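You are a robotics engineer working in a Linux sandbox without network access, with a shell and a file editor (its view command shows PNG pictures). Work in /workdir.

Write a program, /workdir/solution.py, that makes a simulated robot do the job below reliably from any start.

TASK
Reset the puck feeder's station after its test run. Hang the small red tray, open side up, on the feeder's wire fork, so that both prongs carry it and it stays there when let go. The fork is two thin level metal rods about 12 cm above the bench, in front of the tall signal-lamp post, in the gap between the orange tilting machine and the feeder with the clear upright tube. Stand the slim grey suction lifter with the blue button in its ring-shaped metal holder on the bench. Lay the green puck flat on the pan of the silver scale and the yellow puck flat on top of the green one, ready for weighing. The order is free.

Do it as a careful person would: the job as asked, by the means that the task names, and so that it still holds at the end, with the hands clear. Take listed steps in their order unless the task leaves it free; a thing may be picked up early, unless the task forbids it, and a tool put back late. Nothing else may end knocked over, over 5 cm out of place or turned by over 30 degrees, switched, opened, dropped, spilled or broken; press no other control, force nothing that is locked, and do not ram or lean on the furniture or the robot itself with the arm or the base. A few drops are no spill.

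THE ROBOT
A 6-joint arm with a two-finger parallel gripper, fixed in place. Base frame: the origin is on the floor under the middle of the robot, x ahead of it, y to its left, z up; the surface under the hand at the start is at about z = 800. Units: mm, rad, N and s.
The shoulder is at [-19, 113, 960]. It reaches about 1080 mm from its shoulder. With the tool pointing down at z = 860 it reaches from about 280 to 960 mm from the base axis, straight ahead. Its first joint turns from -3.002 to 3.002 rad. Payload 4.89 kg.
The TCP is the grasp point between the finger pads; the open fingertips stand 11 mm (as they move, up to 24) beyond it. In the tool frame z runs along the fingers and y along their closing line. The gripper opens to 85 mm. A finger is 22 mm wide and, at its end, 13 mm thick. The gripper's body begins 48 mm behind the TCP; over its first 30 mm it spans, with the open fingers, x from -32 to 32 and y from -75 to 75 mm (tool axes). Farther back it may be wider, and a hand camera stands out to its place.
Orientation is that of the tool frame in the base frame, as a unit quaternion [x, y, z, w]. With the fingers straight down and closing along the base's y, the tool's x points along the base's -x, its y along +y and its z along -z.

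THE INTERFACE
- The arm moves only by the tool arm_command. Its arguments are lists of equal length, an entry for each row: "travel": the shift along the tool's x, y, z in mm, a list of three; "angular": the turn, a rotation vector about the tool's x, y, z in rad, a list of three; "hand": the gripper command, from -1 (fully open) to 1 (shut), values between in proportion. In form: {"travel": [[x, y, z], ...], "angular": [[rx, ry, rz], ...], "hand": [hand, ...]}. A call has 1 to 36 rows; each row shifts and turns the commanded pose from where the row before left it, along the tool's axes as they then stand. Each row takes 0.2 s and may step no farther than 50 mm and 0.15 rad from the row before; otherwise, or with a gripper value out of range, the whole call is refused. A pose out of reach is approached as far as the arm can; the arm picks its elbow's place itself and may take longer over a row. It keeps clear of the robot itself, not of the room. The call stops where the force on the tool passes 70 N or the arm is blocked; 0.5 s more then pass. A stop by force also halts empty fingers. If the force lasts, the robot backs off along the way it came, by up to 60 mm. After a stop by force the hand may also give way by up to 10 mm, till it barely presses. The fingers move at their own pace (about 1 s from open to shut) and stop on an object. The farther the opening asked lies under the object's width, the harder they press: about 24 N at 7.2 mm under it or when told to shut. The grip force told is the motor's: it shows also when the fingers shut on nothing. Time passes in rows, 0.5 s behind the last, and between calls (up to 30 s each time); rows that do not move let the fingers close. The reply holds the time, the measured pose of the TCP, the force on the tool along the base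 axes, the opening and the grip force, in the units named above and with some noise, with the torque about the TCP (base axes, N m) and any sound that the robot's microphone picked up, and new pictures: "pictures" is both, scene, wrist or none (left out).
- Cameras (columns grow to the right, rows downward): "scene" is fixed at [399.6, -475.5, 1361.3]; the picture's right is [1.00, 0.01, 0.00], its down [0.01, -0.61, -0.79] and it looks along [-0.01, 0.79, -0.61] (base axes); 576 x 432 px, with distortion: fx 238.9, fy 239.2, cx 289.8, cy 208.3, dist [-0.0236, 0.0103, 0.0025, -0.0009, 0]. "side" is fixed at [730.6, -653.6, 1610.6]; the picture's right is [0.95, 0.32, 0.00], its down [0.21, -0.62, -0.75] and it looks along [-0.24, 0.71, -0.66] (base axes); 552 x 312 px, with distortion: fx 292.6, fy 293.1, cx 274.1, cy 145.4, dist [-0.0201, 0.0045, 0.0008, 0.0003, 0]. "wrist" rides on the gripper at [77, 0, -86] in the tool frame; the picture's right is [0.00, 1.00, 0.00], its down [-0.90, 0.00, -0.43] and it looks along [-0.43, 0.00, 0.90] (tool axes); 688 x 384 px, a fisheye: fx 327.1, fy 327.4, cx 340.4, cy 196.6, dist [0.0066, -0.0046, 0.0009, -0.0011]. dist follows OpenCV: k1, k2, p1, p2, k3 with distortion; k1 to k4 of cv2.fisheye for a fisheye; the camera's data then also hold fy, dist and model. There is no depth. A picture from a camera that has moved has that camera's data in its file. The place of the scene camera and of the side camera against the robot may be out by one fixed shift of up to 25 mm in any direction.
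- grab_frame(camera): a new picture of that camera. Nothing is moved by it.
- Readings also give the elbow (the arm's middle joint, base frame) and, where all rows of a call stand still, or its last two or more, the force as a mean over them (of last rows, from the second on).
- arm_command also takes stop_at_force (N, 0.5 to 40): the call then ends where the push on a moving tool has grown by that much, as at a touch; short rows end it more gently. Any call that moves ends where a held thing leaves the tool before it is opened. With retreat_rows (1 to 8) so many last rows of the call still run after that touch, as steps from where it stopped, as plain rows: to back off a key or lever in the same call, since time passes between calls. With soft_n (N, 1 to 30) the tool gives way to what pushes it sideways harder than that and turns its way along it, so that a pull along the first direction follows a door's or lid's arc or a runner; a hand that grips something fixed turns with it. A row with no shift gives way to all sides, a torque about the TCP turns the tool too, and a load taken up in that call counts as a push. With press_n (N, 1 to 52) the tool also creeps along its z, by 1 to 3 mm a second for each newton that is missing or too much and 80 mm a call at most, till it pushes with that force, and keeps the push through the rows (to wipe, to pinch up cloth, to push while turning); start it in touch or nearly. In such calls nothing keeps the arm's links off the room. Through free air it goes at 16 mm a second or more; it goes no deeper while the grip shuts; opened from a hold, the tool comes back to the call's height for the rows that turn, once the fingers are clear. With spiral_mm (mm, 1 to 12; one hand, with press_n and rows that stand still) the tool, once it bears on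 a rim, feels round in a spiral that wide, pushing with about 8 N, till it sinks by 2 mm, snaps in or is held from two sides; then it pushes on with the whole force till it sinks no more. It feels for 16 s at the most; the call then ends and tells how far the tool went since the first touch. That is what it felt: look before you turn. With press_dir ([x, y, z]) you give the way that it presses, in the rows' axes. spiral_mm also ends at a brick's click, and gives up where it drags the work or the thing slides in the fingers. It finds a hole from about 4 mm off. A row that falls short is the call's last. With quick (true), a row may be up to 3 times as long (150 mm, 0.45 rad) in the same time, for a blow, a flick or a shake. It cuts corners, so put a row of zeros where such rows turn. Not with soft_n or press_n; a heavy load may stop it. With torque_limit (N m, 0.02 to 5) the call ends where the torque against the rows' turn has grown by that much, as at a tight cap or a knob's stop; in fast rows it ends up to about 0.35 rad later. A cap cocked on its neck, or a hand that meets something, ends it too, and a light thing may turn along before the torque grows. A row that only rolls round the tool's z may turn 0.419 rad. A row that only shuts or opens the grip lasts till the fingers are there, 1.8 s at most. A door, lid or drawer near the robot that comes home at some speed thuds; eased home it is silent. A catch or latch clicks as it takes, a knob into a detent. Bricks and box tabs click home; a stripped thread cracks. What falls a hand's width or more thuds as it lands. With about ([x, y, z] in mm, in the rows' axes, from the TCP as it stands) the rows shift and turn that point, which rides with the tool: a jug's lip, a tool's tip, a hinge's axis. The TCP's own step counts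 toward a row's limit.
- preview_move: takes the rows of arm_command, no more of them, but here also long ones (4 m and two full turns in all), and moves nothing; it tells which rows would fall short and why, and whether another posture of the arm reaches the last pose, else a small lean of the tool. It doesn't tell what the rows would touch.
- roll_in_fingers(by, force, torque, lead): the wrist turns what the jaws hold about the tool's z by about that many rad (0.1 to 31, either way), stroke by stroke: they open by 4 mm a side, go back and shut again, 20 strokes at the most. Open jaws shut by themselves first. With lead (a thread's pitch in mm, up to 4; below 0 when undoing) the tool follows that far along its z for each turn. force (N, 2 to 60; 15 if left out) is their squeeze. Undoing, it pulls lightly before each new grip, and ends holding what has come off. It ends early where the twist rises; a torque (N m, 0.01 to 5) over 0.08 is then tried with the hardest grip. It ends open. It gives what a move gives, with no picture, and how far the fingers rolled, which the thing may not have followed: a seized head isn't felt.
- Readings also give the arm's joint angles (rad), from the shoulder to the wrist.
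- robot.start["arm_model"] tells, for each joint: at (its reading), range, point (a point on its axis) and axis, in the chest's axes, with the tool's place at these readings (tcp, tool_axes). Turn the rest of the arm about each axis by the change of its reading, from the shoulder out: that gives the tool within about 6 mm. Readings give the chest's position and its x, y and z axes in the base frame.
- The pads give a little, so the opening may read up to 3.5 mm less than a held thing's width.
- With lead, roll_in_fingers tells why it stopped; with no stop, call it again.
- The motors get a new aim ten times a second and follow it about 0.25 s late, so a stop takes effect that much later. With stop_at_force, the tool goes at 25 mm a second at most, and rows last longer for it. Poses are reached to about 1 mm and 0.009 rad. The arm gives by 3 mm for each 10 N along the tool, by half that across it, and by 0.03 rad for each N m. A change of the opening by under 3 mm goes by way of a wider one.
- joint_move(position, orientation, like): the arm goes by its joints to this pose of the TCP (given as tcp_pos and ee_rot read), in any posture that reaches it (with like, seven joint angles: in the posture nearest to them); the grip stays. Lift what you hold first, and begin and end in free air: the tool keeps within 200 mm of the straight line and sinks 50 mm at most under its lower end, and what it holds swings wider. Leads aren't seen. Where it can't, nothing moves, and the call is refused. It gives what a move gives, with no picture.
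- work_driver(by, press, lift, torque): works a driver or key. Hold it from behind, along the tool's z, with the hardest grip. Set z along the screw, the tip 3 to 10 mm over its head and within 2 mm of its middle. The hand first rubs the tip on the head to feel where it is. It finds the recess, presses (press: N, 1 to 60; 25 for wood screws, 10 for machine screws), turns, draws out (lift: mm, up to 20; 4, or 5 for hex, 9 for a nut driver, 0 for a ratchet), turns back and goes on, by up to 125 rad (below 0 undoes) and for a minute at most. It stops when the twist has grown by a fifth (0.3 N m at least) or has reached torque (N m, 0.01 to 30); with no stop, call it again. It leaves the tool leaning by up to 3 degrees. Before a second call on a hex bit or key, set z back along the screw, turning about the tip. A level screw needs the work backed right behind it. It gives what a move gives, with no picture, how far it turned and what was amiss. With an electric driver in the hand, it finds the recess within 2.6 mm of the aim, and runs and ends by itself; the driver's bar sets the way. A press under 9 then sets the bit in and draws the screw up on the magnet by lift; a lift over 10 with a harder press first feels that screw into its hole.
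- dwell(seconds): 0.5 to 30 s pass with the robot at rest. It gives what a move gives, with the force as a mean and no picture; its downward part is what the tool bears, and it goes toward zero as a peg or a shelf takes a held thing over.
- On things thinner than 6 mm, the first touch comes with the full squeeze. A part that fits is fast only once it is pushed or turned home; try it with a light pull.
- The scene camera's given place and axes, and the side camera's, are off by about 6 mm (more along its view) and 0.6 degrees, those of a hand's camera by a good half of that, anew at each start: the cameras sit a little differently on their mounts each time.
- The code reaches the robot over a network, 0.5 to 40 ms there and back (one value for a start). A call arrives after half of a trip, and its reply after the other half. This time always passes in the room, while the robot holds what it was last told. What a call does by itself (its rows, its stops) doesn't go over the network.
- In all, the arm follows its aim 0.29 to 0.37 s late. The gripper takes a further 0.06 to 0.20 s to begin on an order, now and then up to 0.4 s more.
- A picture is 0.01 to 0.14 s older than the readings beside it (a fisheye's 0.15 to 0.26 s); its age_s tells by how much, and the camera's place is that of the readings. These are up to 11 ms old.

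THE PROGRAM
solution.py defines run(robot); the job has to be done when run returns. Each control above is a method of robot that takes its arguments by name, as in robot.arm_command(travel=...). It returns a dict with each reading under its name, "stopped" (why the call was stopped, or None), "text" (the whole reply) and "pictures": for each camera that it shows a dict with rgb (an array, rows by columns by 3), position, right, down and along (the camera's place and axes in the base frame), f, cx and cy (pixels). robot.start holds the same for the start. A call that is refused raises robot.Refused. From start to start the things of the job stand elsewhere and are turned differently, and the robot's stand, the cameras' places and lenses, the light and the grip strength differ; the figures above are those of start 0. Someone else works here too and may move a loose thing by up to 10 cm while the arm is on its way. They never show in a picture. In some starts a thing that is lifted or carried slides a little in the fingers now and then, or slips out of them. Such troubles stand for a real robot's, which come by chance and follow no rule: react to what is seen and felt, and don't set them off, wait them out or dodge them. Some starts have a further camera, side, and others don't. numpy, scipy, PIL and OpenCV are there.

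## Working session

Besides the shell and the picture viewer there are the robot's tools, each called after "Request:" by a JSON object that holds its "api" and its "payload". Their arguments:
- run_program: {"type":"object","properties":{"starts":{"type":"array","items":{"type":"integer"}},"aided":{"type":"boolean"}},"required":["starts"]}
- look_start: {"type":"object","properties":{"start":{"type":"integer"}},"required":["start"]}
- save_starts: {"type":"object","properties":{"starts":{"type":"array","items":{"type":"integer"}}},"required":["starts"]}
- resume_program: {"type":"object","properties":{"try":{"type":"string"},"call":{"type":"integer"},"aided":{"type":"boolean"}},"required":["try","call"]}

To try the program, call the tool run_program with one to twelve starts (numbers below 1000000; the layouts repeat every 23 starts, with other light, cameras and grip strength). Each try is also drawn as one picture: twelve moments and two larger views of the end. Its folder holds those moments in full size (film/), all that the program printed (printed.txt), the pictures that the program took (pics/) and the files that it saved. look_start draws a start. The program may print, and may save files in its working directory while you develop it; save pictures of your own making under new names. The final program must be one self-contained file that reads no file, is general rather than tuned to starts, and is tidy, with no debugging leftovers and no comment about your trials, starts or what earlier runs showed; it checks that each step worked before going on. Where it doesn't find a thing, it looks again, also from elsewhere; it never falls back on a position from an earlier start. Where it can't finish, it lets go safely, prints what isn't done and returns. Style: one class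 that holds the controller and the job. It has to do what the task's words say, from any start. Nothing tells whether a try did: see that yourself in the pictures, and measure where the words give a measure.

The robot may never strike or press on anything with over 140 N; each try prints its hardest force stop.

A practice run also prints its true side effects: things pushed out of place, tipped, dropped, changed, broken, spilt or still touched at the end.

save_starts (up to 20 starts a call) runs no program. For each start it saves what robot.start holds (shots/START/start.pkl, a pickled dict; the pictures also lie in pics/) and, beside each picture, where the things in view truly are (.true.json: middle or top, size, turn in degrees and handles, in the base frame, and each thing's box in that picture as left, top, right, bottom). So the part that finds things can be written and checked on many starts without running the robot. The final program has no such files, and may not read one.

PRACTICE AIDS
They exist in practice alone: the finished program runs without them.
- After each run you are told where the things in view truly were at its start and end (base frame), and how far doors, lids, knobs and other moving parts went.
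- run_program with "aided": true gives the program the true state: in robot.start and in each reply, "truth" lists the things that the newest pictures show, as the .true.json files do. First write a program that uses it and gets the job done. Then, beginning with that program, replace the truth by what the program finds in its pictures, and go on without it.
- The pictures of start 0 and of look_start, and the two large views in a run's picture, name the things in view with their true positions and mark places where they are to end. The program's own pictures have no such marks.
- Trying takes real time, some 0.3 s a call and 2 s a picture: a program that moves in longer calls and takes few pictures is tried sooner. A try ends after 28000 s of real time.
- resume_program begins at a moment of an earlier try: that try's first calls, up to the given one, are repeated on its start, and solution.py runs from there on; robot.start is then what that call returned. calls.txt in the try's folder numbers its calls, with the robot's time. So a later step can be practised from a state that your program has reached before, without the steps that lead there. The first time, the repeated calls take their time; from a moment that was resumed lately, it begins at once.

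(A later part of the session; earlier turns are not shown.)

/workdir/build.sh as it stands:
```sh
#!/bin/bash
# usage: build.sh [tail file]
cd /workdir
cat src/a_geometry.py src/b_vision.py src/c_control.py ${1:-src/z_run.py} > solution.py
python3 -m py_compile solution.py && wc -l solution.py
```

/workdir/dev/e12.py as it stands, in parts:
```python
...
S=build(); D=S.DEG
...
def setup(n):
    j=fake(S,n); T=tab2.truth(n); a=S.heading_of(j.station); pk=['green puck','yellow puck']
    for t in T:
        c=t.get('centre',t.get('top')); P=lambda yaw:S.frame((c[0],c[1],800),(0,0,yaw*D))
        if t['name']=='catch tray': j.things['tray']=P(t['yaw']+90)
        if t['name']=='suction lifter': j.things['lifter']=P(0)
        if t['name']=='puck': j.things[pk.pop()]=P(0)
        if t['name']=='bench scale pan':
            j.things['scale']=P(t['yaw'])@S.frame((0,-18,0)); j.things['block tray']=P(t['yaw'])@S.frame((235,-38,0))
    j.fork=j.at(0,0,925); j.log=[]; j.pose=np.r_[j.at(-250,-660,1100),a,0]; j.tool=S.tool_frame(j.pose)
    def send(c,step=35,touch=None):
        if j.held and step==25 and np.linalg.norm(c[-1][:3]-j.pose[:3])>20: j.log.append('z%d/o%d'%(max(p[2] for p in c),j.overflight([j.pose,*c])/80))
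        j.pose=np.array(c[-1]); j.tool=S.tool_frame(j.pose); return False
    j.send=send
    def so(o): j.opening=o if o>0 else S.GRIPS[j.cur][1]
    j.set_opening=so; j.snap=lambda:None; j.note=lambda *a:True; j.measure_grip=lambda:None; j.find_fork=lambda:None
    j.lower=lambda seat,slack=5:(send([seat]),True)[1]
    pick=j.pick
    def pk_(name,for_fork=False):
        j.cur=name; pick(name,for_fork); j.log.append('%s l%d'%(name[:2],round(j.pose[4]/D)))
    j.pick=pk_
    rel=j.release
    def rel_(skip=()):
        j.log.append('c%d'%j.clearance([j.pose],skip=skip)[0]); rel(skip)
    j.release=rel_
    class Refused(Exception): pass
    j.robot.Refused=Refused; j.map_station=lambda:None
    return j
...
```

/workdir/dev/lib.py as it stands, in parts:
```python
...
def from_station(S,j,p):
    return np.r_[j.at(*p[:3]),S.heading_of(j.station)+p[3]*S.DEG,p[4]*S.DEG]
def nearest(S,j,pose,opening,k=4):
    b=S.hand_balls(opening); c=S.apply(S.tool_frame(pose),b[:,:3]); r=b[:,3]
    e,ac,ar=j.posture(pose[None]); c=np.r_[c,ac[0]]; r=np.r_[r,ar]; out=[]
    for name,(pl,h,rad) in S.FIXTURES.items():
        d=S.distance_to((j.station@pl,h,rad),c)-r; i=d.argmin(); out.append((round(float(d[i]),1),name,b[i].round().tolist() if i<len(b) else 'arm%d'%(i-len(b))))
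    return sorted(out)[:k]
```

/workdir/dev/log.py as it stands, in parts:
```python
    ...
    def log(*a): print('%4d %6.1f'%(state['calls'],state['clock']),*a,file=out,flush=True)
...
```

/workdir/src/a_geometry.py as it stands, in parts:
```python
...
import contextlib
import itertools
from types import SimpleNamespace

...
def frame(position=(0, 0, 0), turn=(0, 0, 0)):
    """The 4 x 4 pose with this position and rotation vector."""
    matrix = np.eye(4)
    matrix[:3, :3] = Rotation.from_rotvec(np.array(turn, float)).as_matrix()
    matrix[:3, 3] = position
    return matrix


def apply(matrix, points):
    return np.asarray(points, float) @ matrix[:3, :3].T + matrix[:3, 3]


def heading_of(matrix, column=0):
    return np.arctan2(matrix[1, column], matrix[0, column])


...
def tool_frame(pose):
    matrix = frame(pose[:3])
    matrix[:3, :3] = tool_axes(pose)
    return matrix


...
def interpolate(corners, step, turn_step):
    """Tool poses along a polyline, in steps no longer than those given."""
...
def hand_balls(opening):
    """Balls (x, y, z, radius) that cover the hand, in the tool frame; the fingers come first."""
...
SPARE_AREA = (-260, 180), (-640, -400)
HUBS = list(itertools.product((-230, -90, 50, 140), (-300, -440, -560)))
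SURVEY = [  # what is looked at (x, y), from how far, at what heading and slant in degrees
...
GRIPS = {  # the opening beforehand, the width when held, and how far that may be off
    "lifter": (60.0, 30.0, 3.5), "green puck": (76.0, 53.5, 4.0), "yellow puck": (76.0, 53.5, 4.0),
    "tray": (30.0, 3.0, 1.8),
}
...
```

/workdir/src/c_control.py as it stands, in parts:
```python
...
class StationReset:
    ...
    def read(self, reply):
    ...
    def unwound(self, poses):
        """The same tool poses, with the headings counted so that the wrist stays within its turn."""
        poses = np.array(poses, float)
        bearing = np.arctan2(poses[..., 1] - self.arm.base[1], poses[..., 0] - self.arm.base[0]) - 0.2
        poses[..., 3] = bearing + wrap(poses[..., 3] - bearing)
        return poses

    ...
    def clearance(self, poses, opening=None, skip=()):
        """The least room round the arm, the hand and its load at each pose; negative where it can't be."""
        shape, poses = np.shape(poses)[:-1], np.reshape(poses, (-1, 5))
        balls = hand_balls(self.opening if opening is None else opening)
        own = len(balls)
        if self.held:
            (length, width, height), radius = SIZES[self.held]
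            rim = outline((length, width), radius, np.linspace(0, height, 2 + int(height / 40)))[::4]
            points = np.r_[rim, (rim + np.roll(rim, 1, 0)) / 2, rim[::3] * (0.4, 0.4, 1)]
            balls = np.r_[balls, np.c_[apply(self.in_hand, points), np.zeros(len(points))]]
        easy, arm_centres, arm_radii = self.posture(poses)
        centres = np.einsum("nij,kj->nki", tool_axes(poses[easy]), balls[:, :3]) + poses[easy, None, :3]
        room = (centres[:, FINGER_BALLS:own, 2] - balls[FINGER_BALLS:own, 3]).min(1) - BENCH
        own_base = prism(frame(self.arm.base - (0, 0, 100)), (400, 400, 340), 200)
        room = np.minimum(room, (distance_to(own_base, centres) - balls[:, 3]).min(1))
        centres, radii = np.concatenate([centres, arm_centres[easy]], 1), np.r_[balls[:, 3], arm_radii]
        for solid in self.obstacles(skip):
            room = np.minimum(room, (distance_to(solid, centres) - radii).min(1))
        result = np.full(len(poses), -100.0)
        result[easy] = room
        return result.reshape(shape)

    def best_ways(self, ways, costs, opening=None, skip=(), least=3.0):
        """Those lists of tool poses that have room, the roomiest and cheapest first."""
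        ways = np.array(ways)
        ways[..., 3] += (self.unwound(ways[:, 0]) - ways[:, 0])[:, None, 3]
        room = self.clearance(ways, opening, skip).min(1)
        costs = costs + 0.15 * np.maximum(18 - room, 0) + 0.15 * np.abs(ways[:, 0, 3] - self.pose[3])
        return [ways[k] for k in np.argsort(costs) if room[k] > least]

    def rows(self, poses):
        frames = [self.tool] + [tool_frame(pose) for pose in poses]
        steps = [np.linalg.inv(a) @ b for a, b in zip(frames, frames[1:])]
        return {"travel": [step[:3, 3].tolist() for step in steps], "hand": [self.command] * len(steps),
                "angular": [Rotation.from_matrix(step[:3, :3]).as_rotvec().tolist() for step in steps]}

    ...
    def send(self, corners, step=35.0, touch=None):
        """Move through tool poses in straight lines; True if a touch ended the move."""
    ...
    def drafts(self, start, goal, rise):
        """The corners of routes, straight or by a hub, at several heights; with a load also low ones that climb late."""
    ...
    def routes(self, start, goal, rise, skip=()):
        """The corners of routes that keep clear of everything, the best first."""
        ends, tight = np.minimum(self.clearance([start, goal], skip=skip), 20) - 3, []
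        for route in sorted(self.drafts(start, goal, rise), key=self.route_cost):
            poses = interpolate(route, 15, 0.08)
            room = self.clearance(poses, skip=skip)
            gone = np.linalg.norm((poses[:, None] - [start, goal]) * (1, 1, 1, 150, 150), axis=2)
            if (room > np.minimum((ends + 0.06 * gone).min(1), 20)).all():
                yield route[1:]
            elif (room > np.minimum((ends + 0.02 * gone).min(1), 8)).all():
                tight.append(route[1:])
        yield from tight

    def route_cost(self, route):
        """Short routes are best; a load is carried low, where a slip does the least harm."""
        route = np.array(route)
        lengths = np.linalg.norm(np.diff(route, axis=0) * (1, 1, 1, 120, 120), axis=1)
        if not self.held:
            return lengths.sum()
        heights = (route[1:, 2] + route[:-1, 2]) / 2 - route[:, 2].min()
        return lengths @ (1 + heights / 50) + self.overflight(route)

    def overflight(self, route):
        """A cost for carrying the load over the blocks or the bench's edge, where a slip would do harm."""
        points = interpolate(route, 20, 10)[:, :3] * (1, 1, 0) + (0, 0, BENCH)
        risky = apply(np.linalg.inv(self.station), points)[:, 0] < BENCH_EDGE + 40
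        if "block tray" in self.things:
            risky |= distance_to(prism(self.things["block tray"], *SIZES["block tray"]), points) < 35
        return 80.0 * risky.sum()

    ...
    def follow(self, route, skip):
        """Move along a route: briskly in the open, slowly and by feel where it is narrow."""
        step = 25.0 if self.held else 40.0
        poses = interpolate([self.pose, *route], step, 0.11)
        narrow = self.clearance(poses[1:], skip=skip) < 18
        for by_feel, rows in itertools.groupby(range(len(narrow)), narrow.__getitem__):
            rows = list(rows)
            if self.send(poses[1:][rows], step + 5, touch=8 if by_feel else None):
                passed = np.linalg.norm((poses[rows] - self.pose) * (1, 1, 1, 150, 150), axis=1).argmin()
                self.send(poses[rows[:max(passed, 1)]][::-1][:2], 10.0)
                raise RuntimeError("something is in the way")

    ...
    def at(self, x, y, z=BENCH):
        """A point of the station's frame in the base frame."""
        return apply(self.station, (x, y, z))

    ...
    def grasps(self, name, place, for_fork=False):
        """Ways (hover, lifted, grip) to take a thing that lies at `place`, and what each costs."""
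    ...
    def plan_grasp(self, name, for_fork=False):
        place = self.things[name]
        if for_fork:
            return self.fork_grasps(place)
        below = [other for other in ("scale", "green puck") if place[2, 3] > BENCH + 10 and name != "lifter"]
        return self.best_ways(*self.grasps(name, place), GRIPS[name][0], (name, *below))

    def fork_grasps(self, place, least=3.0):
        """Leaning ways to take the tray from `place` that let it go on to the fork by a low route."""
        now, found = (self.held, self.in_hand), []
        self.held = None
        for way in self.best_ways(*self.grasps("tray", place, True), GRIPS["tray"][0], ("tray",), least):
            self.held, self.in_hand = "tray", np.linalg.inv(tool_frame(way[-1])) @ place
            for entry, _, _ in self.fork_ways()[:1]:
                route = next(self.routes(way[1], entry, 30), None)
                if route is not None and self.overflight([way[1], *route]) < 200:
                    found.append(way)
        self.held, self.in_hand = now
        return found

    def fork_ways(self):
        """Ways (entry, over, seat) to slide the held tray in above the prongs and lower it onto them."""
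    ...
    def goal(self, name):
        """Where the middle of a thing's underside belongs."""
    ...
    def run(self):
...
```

```bash
cd /workdir && python3 - <<'E'
def rep(a,b):
    global s
    assert s.count(a)==1,(s.count(a),a)
    s=s.replace(a,b)
p='src/c_control.py'; s=open(p).read()
rep('''                passed = np.linalg.norm((poses[rows] - self.pose) * (1, 1, 1, 150, 150), axis=1).argmin()
                self.send(poses[rows[:max(passed, 1)]][::-1][:2], 10.0)
''','''                here = np.linalg.norm((poses - self.pose) * (1, 1, 1, 150, 150), axis=1).argmin()
                self.send([poses[max(here - 1, 0)]], step=10.0)
''')
rep('''            rows = list(rows)
            if self.send(poses[1:][rows], step + 5,''','''            if self.send(poses[1:][list(rows)], step + 5,''')
open(p,'w').write(s)
p='dev/e12.py'; s=open(p).read()
rep('''        if j.held and step==25 and np.linalg.norm(c[-1][:3]-j.pose[:3])>20: j.log.append('z%d/o%d'%(max(p[2] for p in c),j.overflight([j.pose,*c])/80))
''','')
rep('''    j.send=send
''','''    j.send=send; j.check_grip=lambda n:True; fol=j.follow
    def follow(r,skip):
        P=S.interpolate([j.pose,*r],10,10); c=j.clearance(P,skip=skip)
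        if j.held and len(P)>3: j.log.append('[%dcm hi%d nar%d o%d]'%(len(P),(P[:,2]>j.pose[2]+40).sum(),(c<18).sum(),j.overflight([j.pose,*r])/80))
        fol(r,skip)
    j.follow=follow
''')
open(p,'w').write(s)
E
(python3 dev/e12.py 0 1 2 3 4 5 6 7 8 9 10 11 > /tmp/a.txt 2>&1 &  python3 dev/e12.py 12 13 14 15 16 17 18 19 20 21 22 > /tmp/b.txt 2>&1; wait); cat /tmp/a.txt /tmp/b.txt | tr -s ' ' | paste - - | cut -c1-260
```

```text
0 6 done	 li l25 [37cm hi9 nar6 o0] c39 tr l10 [33cm hi0 nar0 o0] c42 tr l38 [47cm hi20 nar1 o0] c9 gr l-10 [99cm hi87 nar0 o0] c63 ye l0 [52cm hi0 nar0 o0] c82 67s
1 6 done	 li l25 [25cm hi10 nar7 o0] c40 tr l38 [72cm hi67 nar1 o0] c9 gr l20 [66cm hi0 nar0 o0] c62 ye l30 [59cm hi0 nar0 o0] c52 66s
2 6 done	 li l25 [23cm hi10 nar7 o0] c39 tr l38 [69cm hi25 nar1 o0] c10 gr l10 [65cm hi0 nar0 o0] c63 ye l0 [40cm hi0 nar0 o0] c82 75s
3 6 done	 li l25 [47cm hi10 nar7 o0] c45 tr l38 [85cm hi34 nar12 o0] c9 gr l10 [57cm hi0 nar0 o0] c63 ye l20 [50cm hi0 nar0 o0] c82 39s
4 6 done	 li l25 [34cm hi9 nar6 o0] c40 tr l10 [43cm hi0 nar0 o0] c56 tr l36 [46cm hi20 nar1 o0] c9 gr l20 [61cm hi0 nar0 o0] c62 ye l0 [54cm hi0 nar0 o0] c82 21s
5 6 done	 li l25 [44cm hi24 nar6 o0] c66 tr l38 [58cm hi17 nar5 o0] c9 gr l0 [50cm hi0 nar0 o2] c62 ye l0 [36cm hi0 nar0 o0] c82 19s
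6 6 done	 li l25 [42cm hi9 nar6 o0] c39 tr l38 [72cm hi34 nar6 o0] c10 gr l10 [53cm hi0 nar0 o0] c63 ye l0 [49cm hi0 nar0 o0] c82 35s
7 6 done	 li l25 [32cm hi9 nar6 o0] c75 tr l10 [43cm hi0 nar0 o0] c25 tr l38 [49cm hi34 nar1 o0] c11 gr l30 [62cm hi0 nar0 o0] c59 ye l0 [44cm hi0 nar0 o0] c82 33s
8 6 done	 li l25 [23cm hi9 nar9 o3] c59 tr l38 [51cm hi20 nar1 o0] c9 gr l10 [58cm hi0 nar0 o0] c63 ye l0 [57cm hi0 nar0 o0] c68 13s
9 6 done	 li l25 [26cm hi9 nar6 o0] c47 tr l38 [40cm hi16 nar1 o0] c9 gr l0 [67cm hi0 nar0 o1] c62 ye l0 [47cm hi0 nar0 o0] c71 51s
10 6 done	 li l25 [42cm hi9 nar6 o0] c45 tr l38 [62cm hi25 nar1 o0] c9 gr l20 [59cm hi0 nar0 o0] c39 ye l0 [40cm hi0 nar0 o0] c24 20s
11 6 done	 li l25 [32cm hi9 nar6 o0] c39 tr l38 [56cm hi20 nar1 o0] c13 gr l10 [63cm hi0 nar0 o0] c63 ye l0 [55cm hi0 nar0 o0] c82 14s
12 6 done	 li l25 [26cm hi9 nar6 o0] c40 tr l38 [36cm hi25 nar0 o0] c9 gr l10 [57cm hi0 nar0 o0] c30 ye l0 [46cm hi0 nar0 o0] c29 12s
13 6 done	 li l25 [30cm hi10 nar7 o0] c81 tr l10 [50cm hi0 nar11 o10] c34 tr l38 [36cm hi23 nar1 o0] c8 gr l0 [48cm hi0 nar0 o0] c62 ye l10 [46cm hi0 nar0 o1] c83 29s
14 6 done	 li l25 [23cm hi9 nar6 o0] c81 tr l0 [12cm hi0 nar0 o0] c40 tr l38 [32cm hi21 nar1 o0] c9 gr l40 [61cm hi0 nar7 o0] c45 ye l-10 [56cm hi0 nar0 o5] c74 21s
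15 6 done	 li l25 [26cm hi10 nar7 o0] c39 tr l38 [54cm hi25 nar1 o0] c9 gr l0 [56cm hi0 nar0 o0] c23 ye l20 [57cm hi0 nar1 o0] c52 16s
16 6 done	 li l25 [40cm hi24 nar6 o0] c72 tr l38 [44cm hi20 nar1 o0] c9 gr l0 [52cm hi0 nar0 o0] c49 ye l20 [56cm hi0 nar0 o0] c39 13s
17 6 done	 li l25 [44cm hi9 nar6 o0] c60 tr l10 [28cm hi0 nar0 o0] c34 tr l38 [42cm hi20 nar0 o0] c9 gr l20 [70cm hi0 nar26 o0] c56 ye l10 [57cm hi0 nar0 o0] c30 45s
18 6 done	 li l25 [19cm hi14 nar7 o4] c39 tr l38 [44cm hi25 nar0 o0] c9 gr l10 [52cm hi0 nar0 o0] c59 ye l0 [64cm hi0 nar0 o0] c50 14s
19 6 done	 li l25 [44cm hi9 nar6 o0] c65 tr l38 [50cm hi25 nar1 o0] c9 gr l10 [55cm hi0 nar0 o0] c47 ye l20 [55cm hi0 nar0 o0] c28 65s
20 6 done	 li l25 [36cm hi10 nar7 o0] c39 tr l38 [54cm hi25 nar1 o0] c9 gr l0 [46cm hi0 nar0 o0] c62 ye l0 [60cm hi0 nar0 o0] c82 64s
21 6 done	 li l25 [48cm hi25 nar6 o0] c66 tr l38 [46cm hi25 nar0 o0] c10 gr l20 [56cm hi0 nar0 o0] c18 ye l-10 [47cm hi0 nar0 o0] c20 15s
22 6 done	 li l25 [28cm hi9 nar6 o0] c39 tr l38 [59cm hi25 nar1 o0] c9 gr l10 [54cm hi0 nar0 o0] c63 ye l0 [35cm hi0 nar0 o0] c73 21s
```

```bash
cd /workdir && python3 - <<'E'
def rep(a,b):
    global s
    assert s.count(a)==1,(s.count(a),a)
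    s=s.replace(a,b)
def between(a,b,new):
    global s
    i=s.index(a); k=s.index(b,i); s=s[:i]+new+s[k:]
p='src/c_control.py'; s=open(p).read()
between('''        ends, tight = np.minimum(''','    def route_cost(','''        @functools.lru_cache(maxsize=None)
        def grade(leg):
            """2 for a roomy leg, 1 for a tight one, 0 for a blocked one; near the ends there may be less room."""
            poses = interpolate(np.array(leg), 15, 0.08)
            room = self.clearance(poses, skip=skip)
            gone = np.linalg.norm((poses[:, None] - [start, goal]) * (1, 1, 1, 150, 150), axis=2)
            return sum((room > np.minimum((ends + widening * gone).min(1), most)).all()
                       for widening, most in ((0.06, 20), (0.02, 8)))

        ends, tight = np.minimum(self.clearance([start, goal], skip=skip), 20) - 3, []
        for route in sorted(self.drafts(start, goal, rise), key=self.route_cost):
            legs = [(tuple(a), tuple(b)) for a, b in zip(route, route[1:])][::-1]
            if all(map(grade, legs)):
                if min(map(grade, legs)) == 2:
                    yield route[1:]
                else:
                    tight.append(route[1:])
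        yield from tight

''')
open(p,'w').write(s)
p='src/a_geometry.py'; s=open(p).read()
rep('import itertools\n','import functools\nimport itertools\n')
open(p,'w').write(s)
E
cat > /tmp/t.py <<'E'
import sys; sys.path.insert(0,'dev')
from e12 import *
np.set_printoptions(precision=0)
for n in (0,1):
    j=setup(n); fol=j.follow
    def st(p): return np.r_[S.apply(np.linalg.inv(j.station),p[:3]),(p[3]-S.heading_of(j.station))/D,p[4]/D]
    def f(r,skip):
        if j.held and len(r)>1: print(j.held,st(j.pose),'c%.0f'%j.clearance([j.pose])[0],*[st(p) for p in r],'%.0f'%(time.time()-t))
        fol(r,skip)
    j.follow=f; t=time.time(); j.run(); print(time.time()-t)
E
python3 /tmp/t.py
```

```text
lifter [  62. -619.  937.    0.   25.] c84 [  62. -619.  937.    0.   25.] [  50. -560.  937.    0.   25.] [  98. -699.  937.    0.   25.] [  98. -699.  981.    0.   25.] [ 124. -775.  981.    0.   25.] 1
tray [-230. -506.  877. -142.   10.] c22 [-230. -506.  877. -142.   10.] [  63. -510.  877.  -82.   10.] [  63. -510.  879.  -82.   10.] 8
tray [  72. -578.  871.   98.   38.] c37 [ 140. -440.  871.   95.   37.] [  57. -182.  986.   92.   37.] 11
green puck [ 188. -217.  862.   90.  -10.] c23 [  50. -300. 1162.   90.  -10.] [-266. -748.  871.   90.  -10.] 42
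yellow puck [ 195. -522.  861.   45.    0.] c21 [ -90. -560.  861.   45.    0.] [-234. -718.  889.   45.    0.] 44
done
45.57050132751465
lifter [ 169. -612.  937.   -0.   25.] c63 [ 169. -612.  937.   -0.   25.] [ 145. -698.  937.   -0.   25.] [ 145. -698.  981.   -0.   25.] [ 124. -775.  981.   -0.   25.] 1
tray [ -31. -441.  871. -148.   38.] c30 [ -31. -441. 1011. -148.   38.] [  50. -560. 1011.  -28.   37.] [  57. -182. 1011.   92.   36.] [  57. -182.  986.   92.   36.] 25
green puck [ 187. -326.  861.   30.   20.] c18 [  50. -560.  861.   30.   20.] [-271. -737.  872.   30.   20.] 26
yellow puck [ 228. -409.  859.   -0.   30.] c29 [ -90. -560.  859.    7.   30.] [-231. -725.  892.   15.   30.] 27
done
28.629129886627197
```

```bash
cd /workdir && cat > /tmp/t.py <<'E'
import sys; sys.path.insert(0,'dev')
from e12 import *
np.set_printoptions(precision=0)
j=setup(0)
a=from_station(S,j,(188,-217,862,90,-10))
for hub in ((140,-300),(140,-440),(50,-440)):
    b=from_station(S,j,(*hub,862,90,-10))
    print(hub,[ (int(j.clearance([p],54,('green puck','yellow puck'))[0]),nearest(S,j,p,54,1)[0][1:]) for p in np.linspace(a,b,5)[1:]])
b=from_station(S,j,(-266,-748,871,90,-10)); a=from_station(S,j,(140,-440,862,90,-10))
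print(j.clearance(np.linspace(a,b,12),54,('green puck','yellow puck')))
for n in range(23):
    j=setup(n); j.things['lifter']=S.frame(j.goal('lifter')); out=[]; pl=j.things['tray']
    for way in j.best_ways(*j.grasps('tray',pl,True),30,('tray',)):
        j.held,j.in_hand='tray',np.linalg.inv(S.tool_frame(way[-1]))@pl
        r=next(j.routes(way[1],j.fork_ways()[0][0],30),None); out.append(None if r is None else int(j.route_cost([way[1],*r])))
    print(n,out,end='; ')
E
python3 /tmp/t.py
```

```text
(140, -300) [(13, ('pocket table cables', [0.0, -70.0, -42.0, 8.0])), (0, ('pocket table cables', [0.0, -70.0, -42.0, 8.0])), (2, ('pocket table cables', [0.0, -70.0, -42.0, 8.0])), (14, ('pocket table cables', [0.0, -70.0, -42.0, 8.0]))]
(140, -440) [(-19, ('pocket table cables', [0.0, -70.0, -42.0, 8.0])), (0, ('pocket table cables', [0.0, -62.0, -95.0, 9.0])), (44, ('pocket table', [0.0, -62.0, -95.0, 9.0])), (56, ('pocket table', [0.0, -62.0, -95.0, 9.0]))]
(50, -440) [(1, ('pocket table cables', [0.0, -70.0, -42.0, 8.0])), (38, ('cradle gearbox', 'arm3')), (5, ('cradle gearbox', 'arm3')), (-8, ('cradle gearbox', 'arm3'))]
[57. 40. 37. 40. 52. 47. 68. 47. 30. 31. 32. 32.]
0 []; Traceback (most recent call last):
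  File "/tmp/t.py", line 15, in <module>
    r=next(j.routes(way[1],j.fork_ways()[0][0],30),None); out.append(None if r is None else int(j.route_cost([way[1],*r])))
                           ~~~~~~~~~~~~~^^^
IndexError: list index out of range
```

```bash
cd /workdir && cat > /tmp/t.py <<'E'
import sys; sys.path.insert(0,'dev')
from e12 import *
np.set_printoptions(precision=0)
for n in range(23):
    j=setup(n); j.things['lifter']=S.frame(j.goal('lifter')); out=[]; pl=j.things['tray']
    for way in j.best_ways(*j.grasps('tray',pl,True),30,('tray',)):
        j.held,j.in_hand='tray',np.linalg.inv(S.tool_frame(way[-1]))@pl
        fw=j.fork_ways()
        if not fw: out.append('nofork%d'%((way[0,3]-S.heading_of(j.station))/D)); continue
        r=next(j.routes(way[1],fw[0][0],30),None); out.append(None if r is None else int(j.route_cost([way[1],*r])))
    print(n,out,end='; ')
E
python3 /tmp/t.py
```

```text
0 []; 1 [964, 'nofork31', 3214, 'nofork-148']; 2 [1189, 'nofork14', None, 'nofork-165']; 3 [1492, 'nofork46']; 4 []; 5 [1056, 'nofork152']; 6 [1321, 'nofork96']; 7 []; 8 [818, 'nofork86']; 9 [842, 'nofork60', 2046, 'nofork-120']; 10 [1084, 'nofork35']; 11 [868, 'nofork96']; 12 [702, 'nofork139']; 13 []; 14 []; 15 [1022, 'nofork-2']; 16 [751, 'nofork119']; 17 []; 18 [838, 'nofork81']; 19 [953, 'nofork21', 4578, 'nofork-158']; 20 [994, 'nofork30', 3650, 'nofork-149']; 21 [907, 'nofork23']; 22 [1032, 'nofork108']; 
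```

```bash
cd /workdir && python3 - <<'E'
def rep(a,b):
    global s
    assert s.count(a)==1,(s.count(a),a)
    s=s.replace(a,b)
p='src/c_control.py'; s=open(p).read()
rep('''        balls = hand_balls(self.opening if opening is None else opening)
''','''        balls = hand_balls(GRIPS[self.held][1] if self.held else opening or self.opening)
''')
rep('''                if route is not None and self.overflight([way[1], *route]) < 200:''','''                if route is not None and self.route_cost([way[1], *route]) < LONGEST_CARRY:''')
rep('''        return self.best_ways(*self.grasps(name, place), GRIPS[name][0], (name, *below))
''','''        ways, costs = self.grasps(name, place)
        lifted = self.unwound(ways[:, 1])
        outward = np.r_[self.at(*OPEN_MIDDLE)[:2] - place[:2, 3], 0, 0, 0]
        exits = self.clearance(np.linspace(lifted, lifted + outward, 6), GRIPS[name][1], (name, *below)).min(0)
        return self.best_ways(ways, costs + 0.06 * np.clip(15 - exits, 0, 25), GRIPS[name][0], (name, *below))
''')
open(p,'w').write(s)
p='src/a_geometry.py'; s=open(p).read()
rep('''HUBS = list(''','''OPEN_MIDDLE = 50, -500
LONGEST_CARRY = 1800.0  # the cost of a route to the fork above which the tray is first set down nearer to it
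HUBS = list(''')
open(p,'w').write(s)
E
(python3 dev/e12.py 0 1 2 3 4 5 6 7 8 9 10 11 > /tmp/a.txt 2>&1 &  python3 dev/e12.py 12 13 14 15 16 17 18 19 20 21 22 > /tmp/b.txt 2>&1; wait); cat /tmp/a.txt /tmp/b.txt | tr -s ' ' | paste - - | sed 's/ nar0//g; s/ o0//g; s/ hi0//g; s/li l25 .*c[0-9]* tr l\(1\?0\)/RESTAGE/; s/li l25 [^t]* tr/tr/' | cut -c1-200; ./build.sh dev/log.py
```

```text
0 6 done	 RESTAGE [33cm] c42 tr l38 [47cm hi20 nar1] c9 gr l0 [74cm nar15] c62 ye l0 [57cm] c71 23s
1 6 done	 tr l38 [66cm hi16 nar1] c9 gr l20 [66cm] c62 ye l30 [59cm] c52 41s
2 6 done	 tr l38 [69cm hi25 nar1] c10 gr l10 [65cm] c63 ye l0 [40cm] c82 47s
3 6 done	 tr l38 [85cm hi34 nar12] c9 gr l10 [57cm] c63 ye l20 [50cm] c82 26s
4 6 done	 RESTAGE [34cm] c46 tr l38 [46cm hi20 nar1] c9 gr l20 [61cm] c62 ye l0 [54cm] c82 22s
5 6 done	 tr l38 [58cm hi17 nar5] c9 gr l0 [50cm o2] c62 ye l0 [36cm] c82 18s
6 6 done	 tr l38 [72cm hi34 nar6] c10 gr l10 [53cm] c63 ye l0 [49cm] c82 27s
7 6 done	 RESTAGE [43cm] c25 tr l38 [49cm hi34 nar1] c11 gr l30 [62cm] c59 ye l0 [44cm] c82 27s
8 6 done	 tr l38 [51cm hi20 nar1] c9 gr l10 [58cm] c63 ye l0 [57cm] c68 14s
9 6 done	 tr l38 [40cm hi16 nar1] c9 gr l0 [67cm o1] c62 ye l0 [47cm] c71 36s
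10 6 done	 tr l38 [62cm hi25 nar1] c9 gr l20 [59cm] c39 ye l0 [40cm] c24 16s
11 6 done	 tr l38 [56cm hi20 nar1] c13 gr l10 [63cm] c63 ye l0 [55cm] c82 14s
12 6 done	 tr l38 [36cm hi25] c9 gr l10 [57cm] c30 ye l0 [46cm] c29 12s
13 6 done	 RESTAGE [50cm o1] c34 tr l38 [36cm hi23 nar1] c8 gr l0 [48cm] c62 ye l10 [46cm o1] c83 21s
14 6 done	 RESTAGE [12cm] c40 tr l38 [32cm hi21 nar1] c9 gr l40 [61cm nar7] c45 ye l-10 [56cm o5] c74 24s
15 6 done	 tr l38 [54cm hi25 nar1] c9 gr l0 [56cm] c23 ye l20 [57cm nar1] c52 16s
16 6 done	 tr l38 [44cm hi20 nar1] c9 gr l0 [52cm] c49 ye l20 [56cm] c39 13s
17 6 done	 RESTAGE [28cm] c34 tr l38 [42cm hi20] c9 gr l20 [70cm nar26] c56 ye l10 [57cm] c30 44s
18 6 done	 tr l38 [44cm hi25] c9 gr l10 [52cm] c59 ye l0 [64cm] c50 15s
19 6 done	 tr l38 [50cm hi25 nar1] c9 gr l10 [55cm] c47 ye l20 [55cm] c28 39s
20 6 done	 tr l38 [54cm hi25 nar1] c9 gr l0 [46cm] c62 ye l0 [60cm] c82 42s
21 6 done	 tr l38 [46cm hi25] c10 gr l20 [56cm] c18 ye l-10 [47cm] c20 15s
22 6 done	 tr l38 [59cm hi25 nar1] c9 gr l10 [54cm] c63 ye l0 [35cm] c73 17s
1354 solution.py
```

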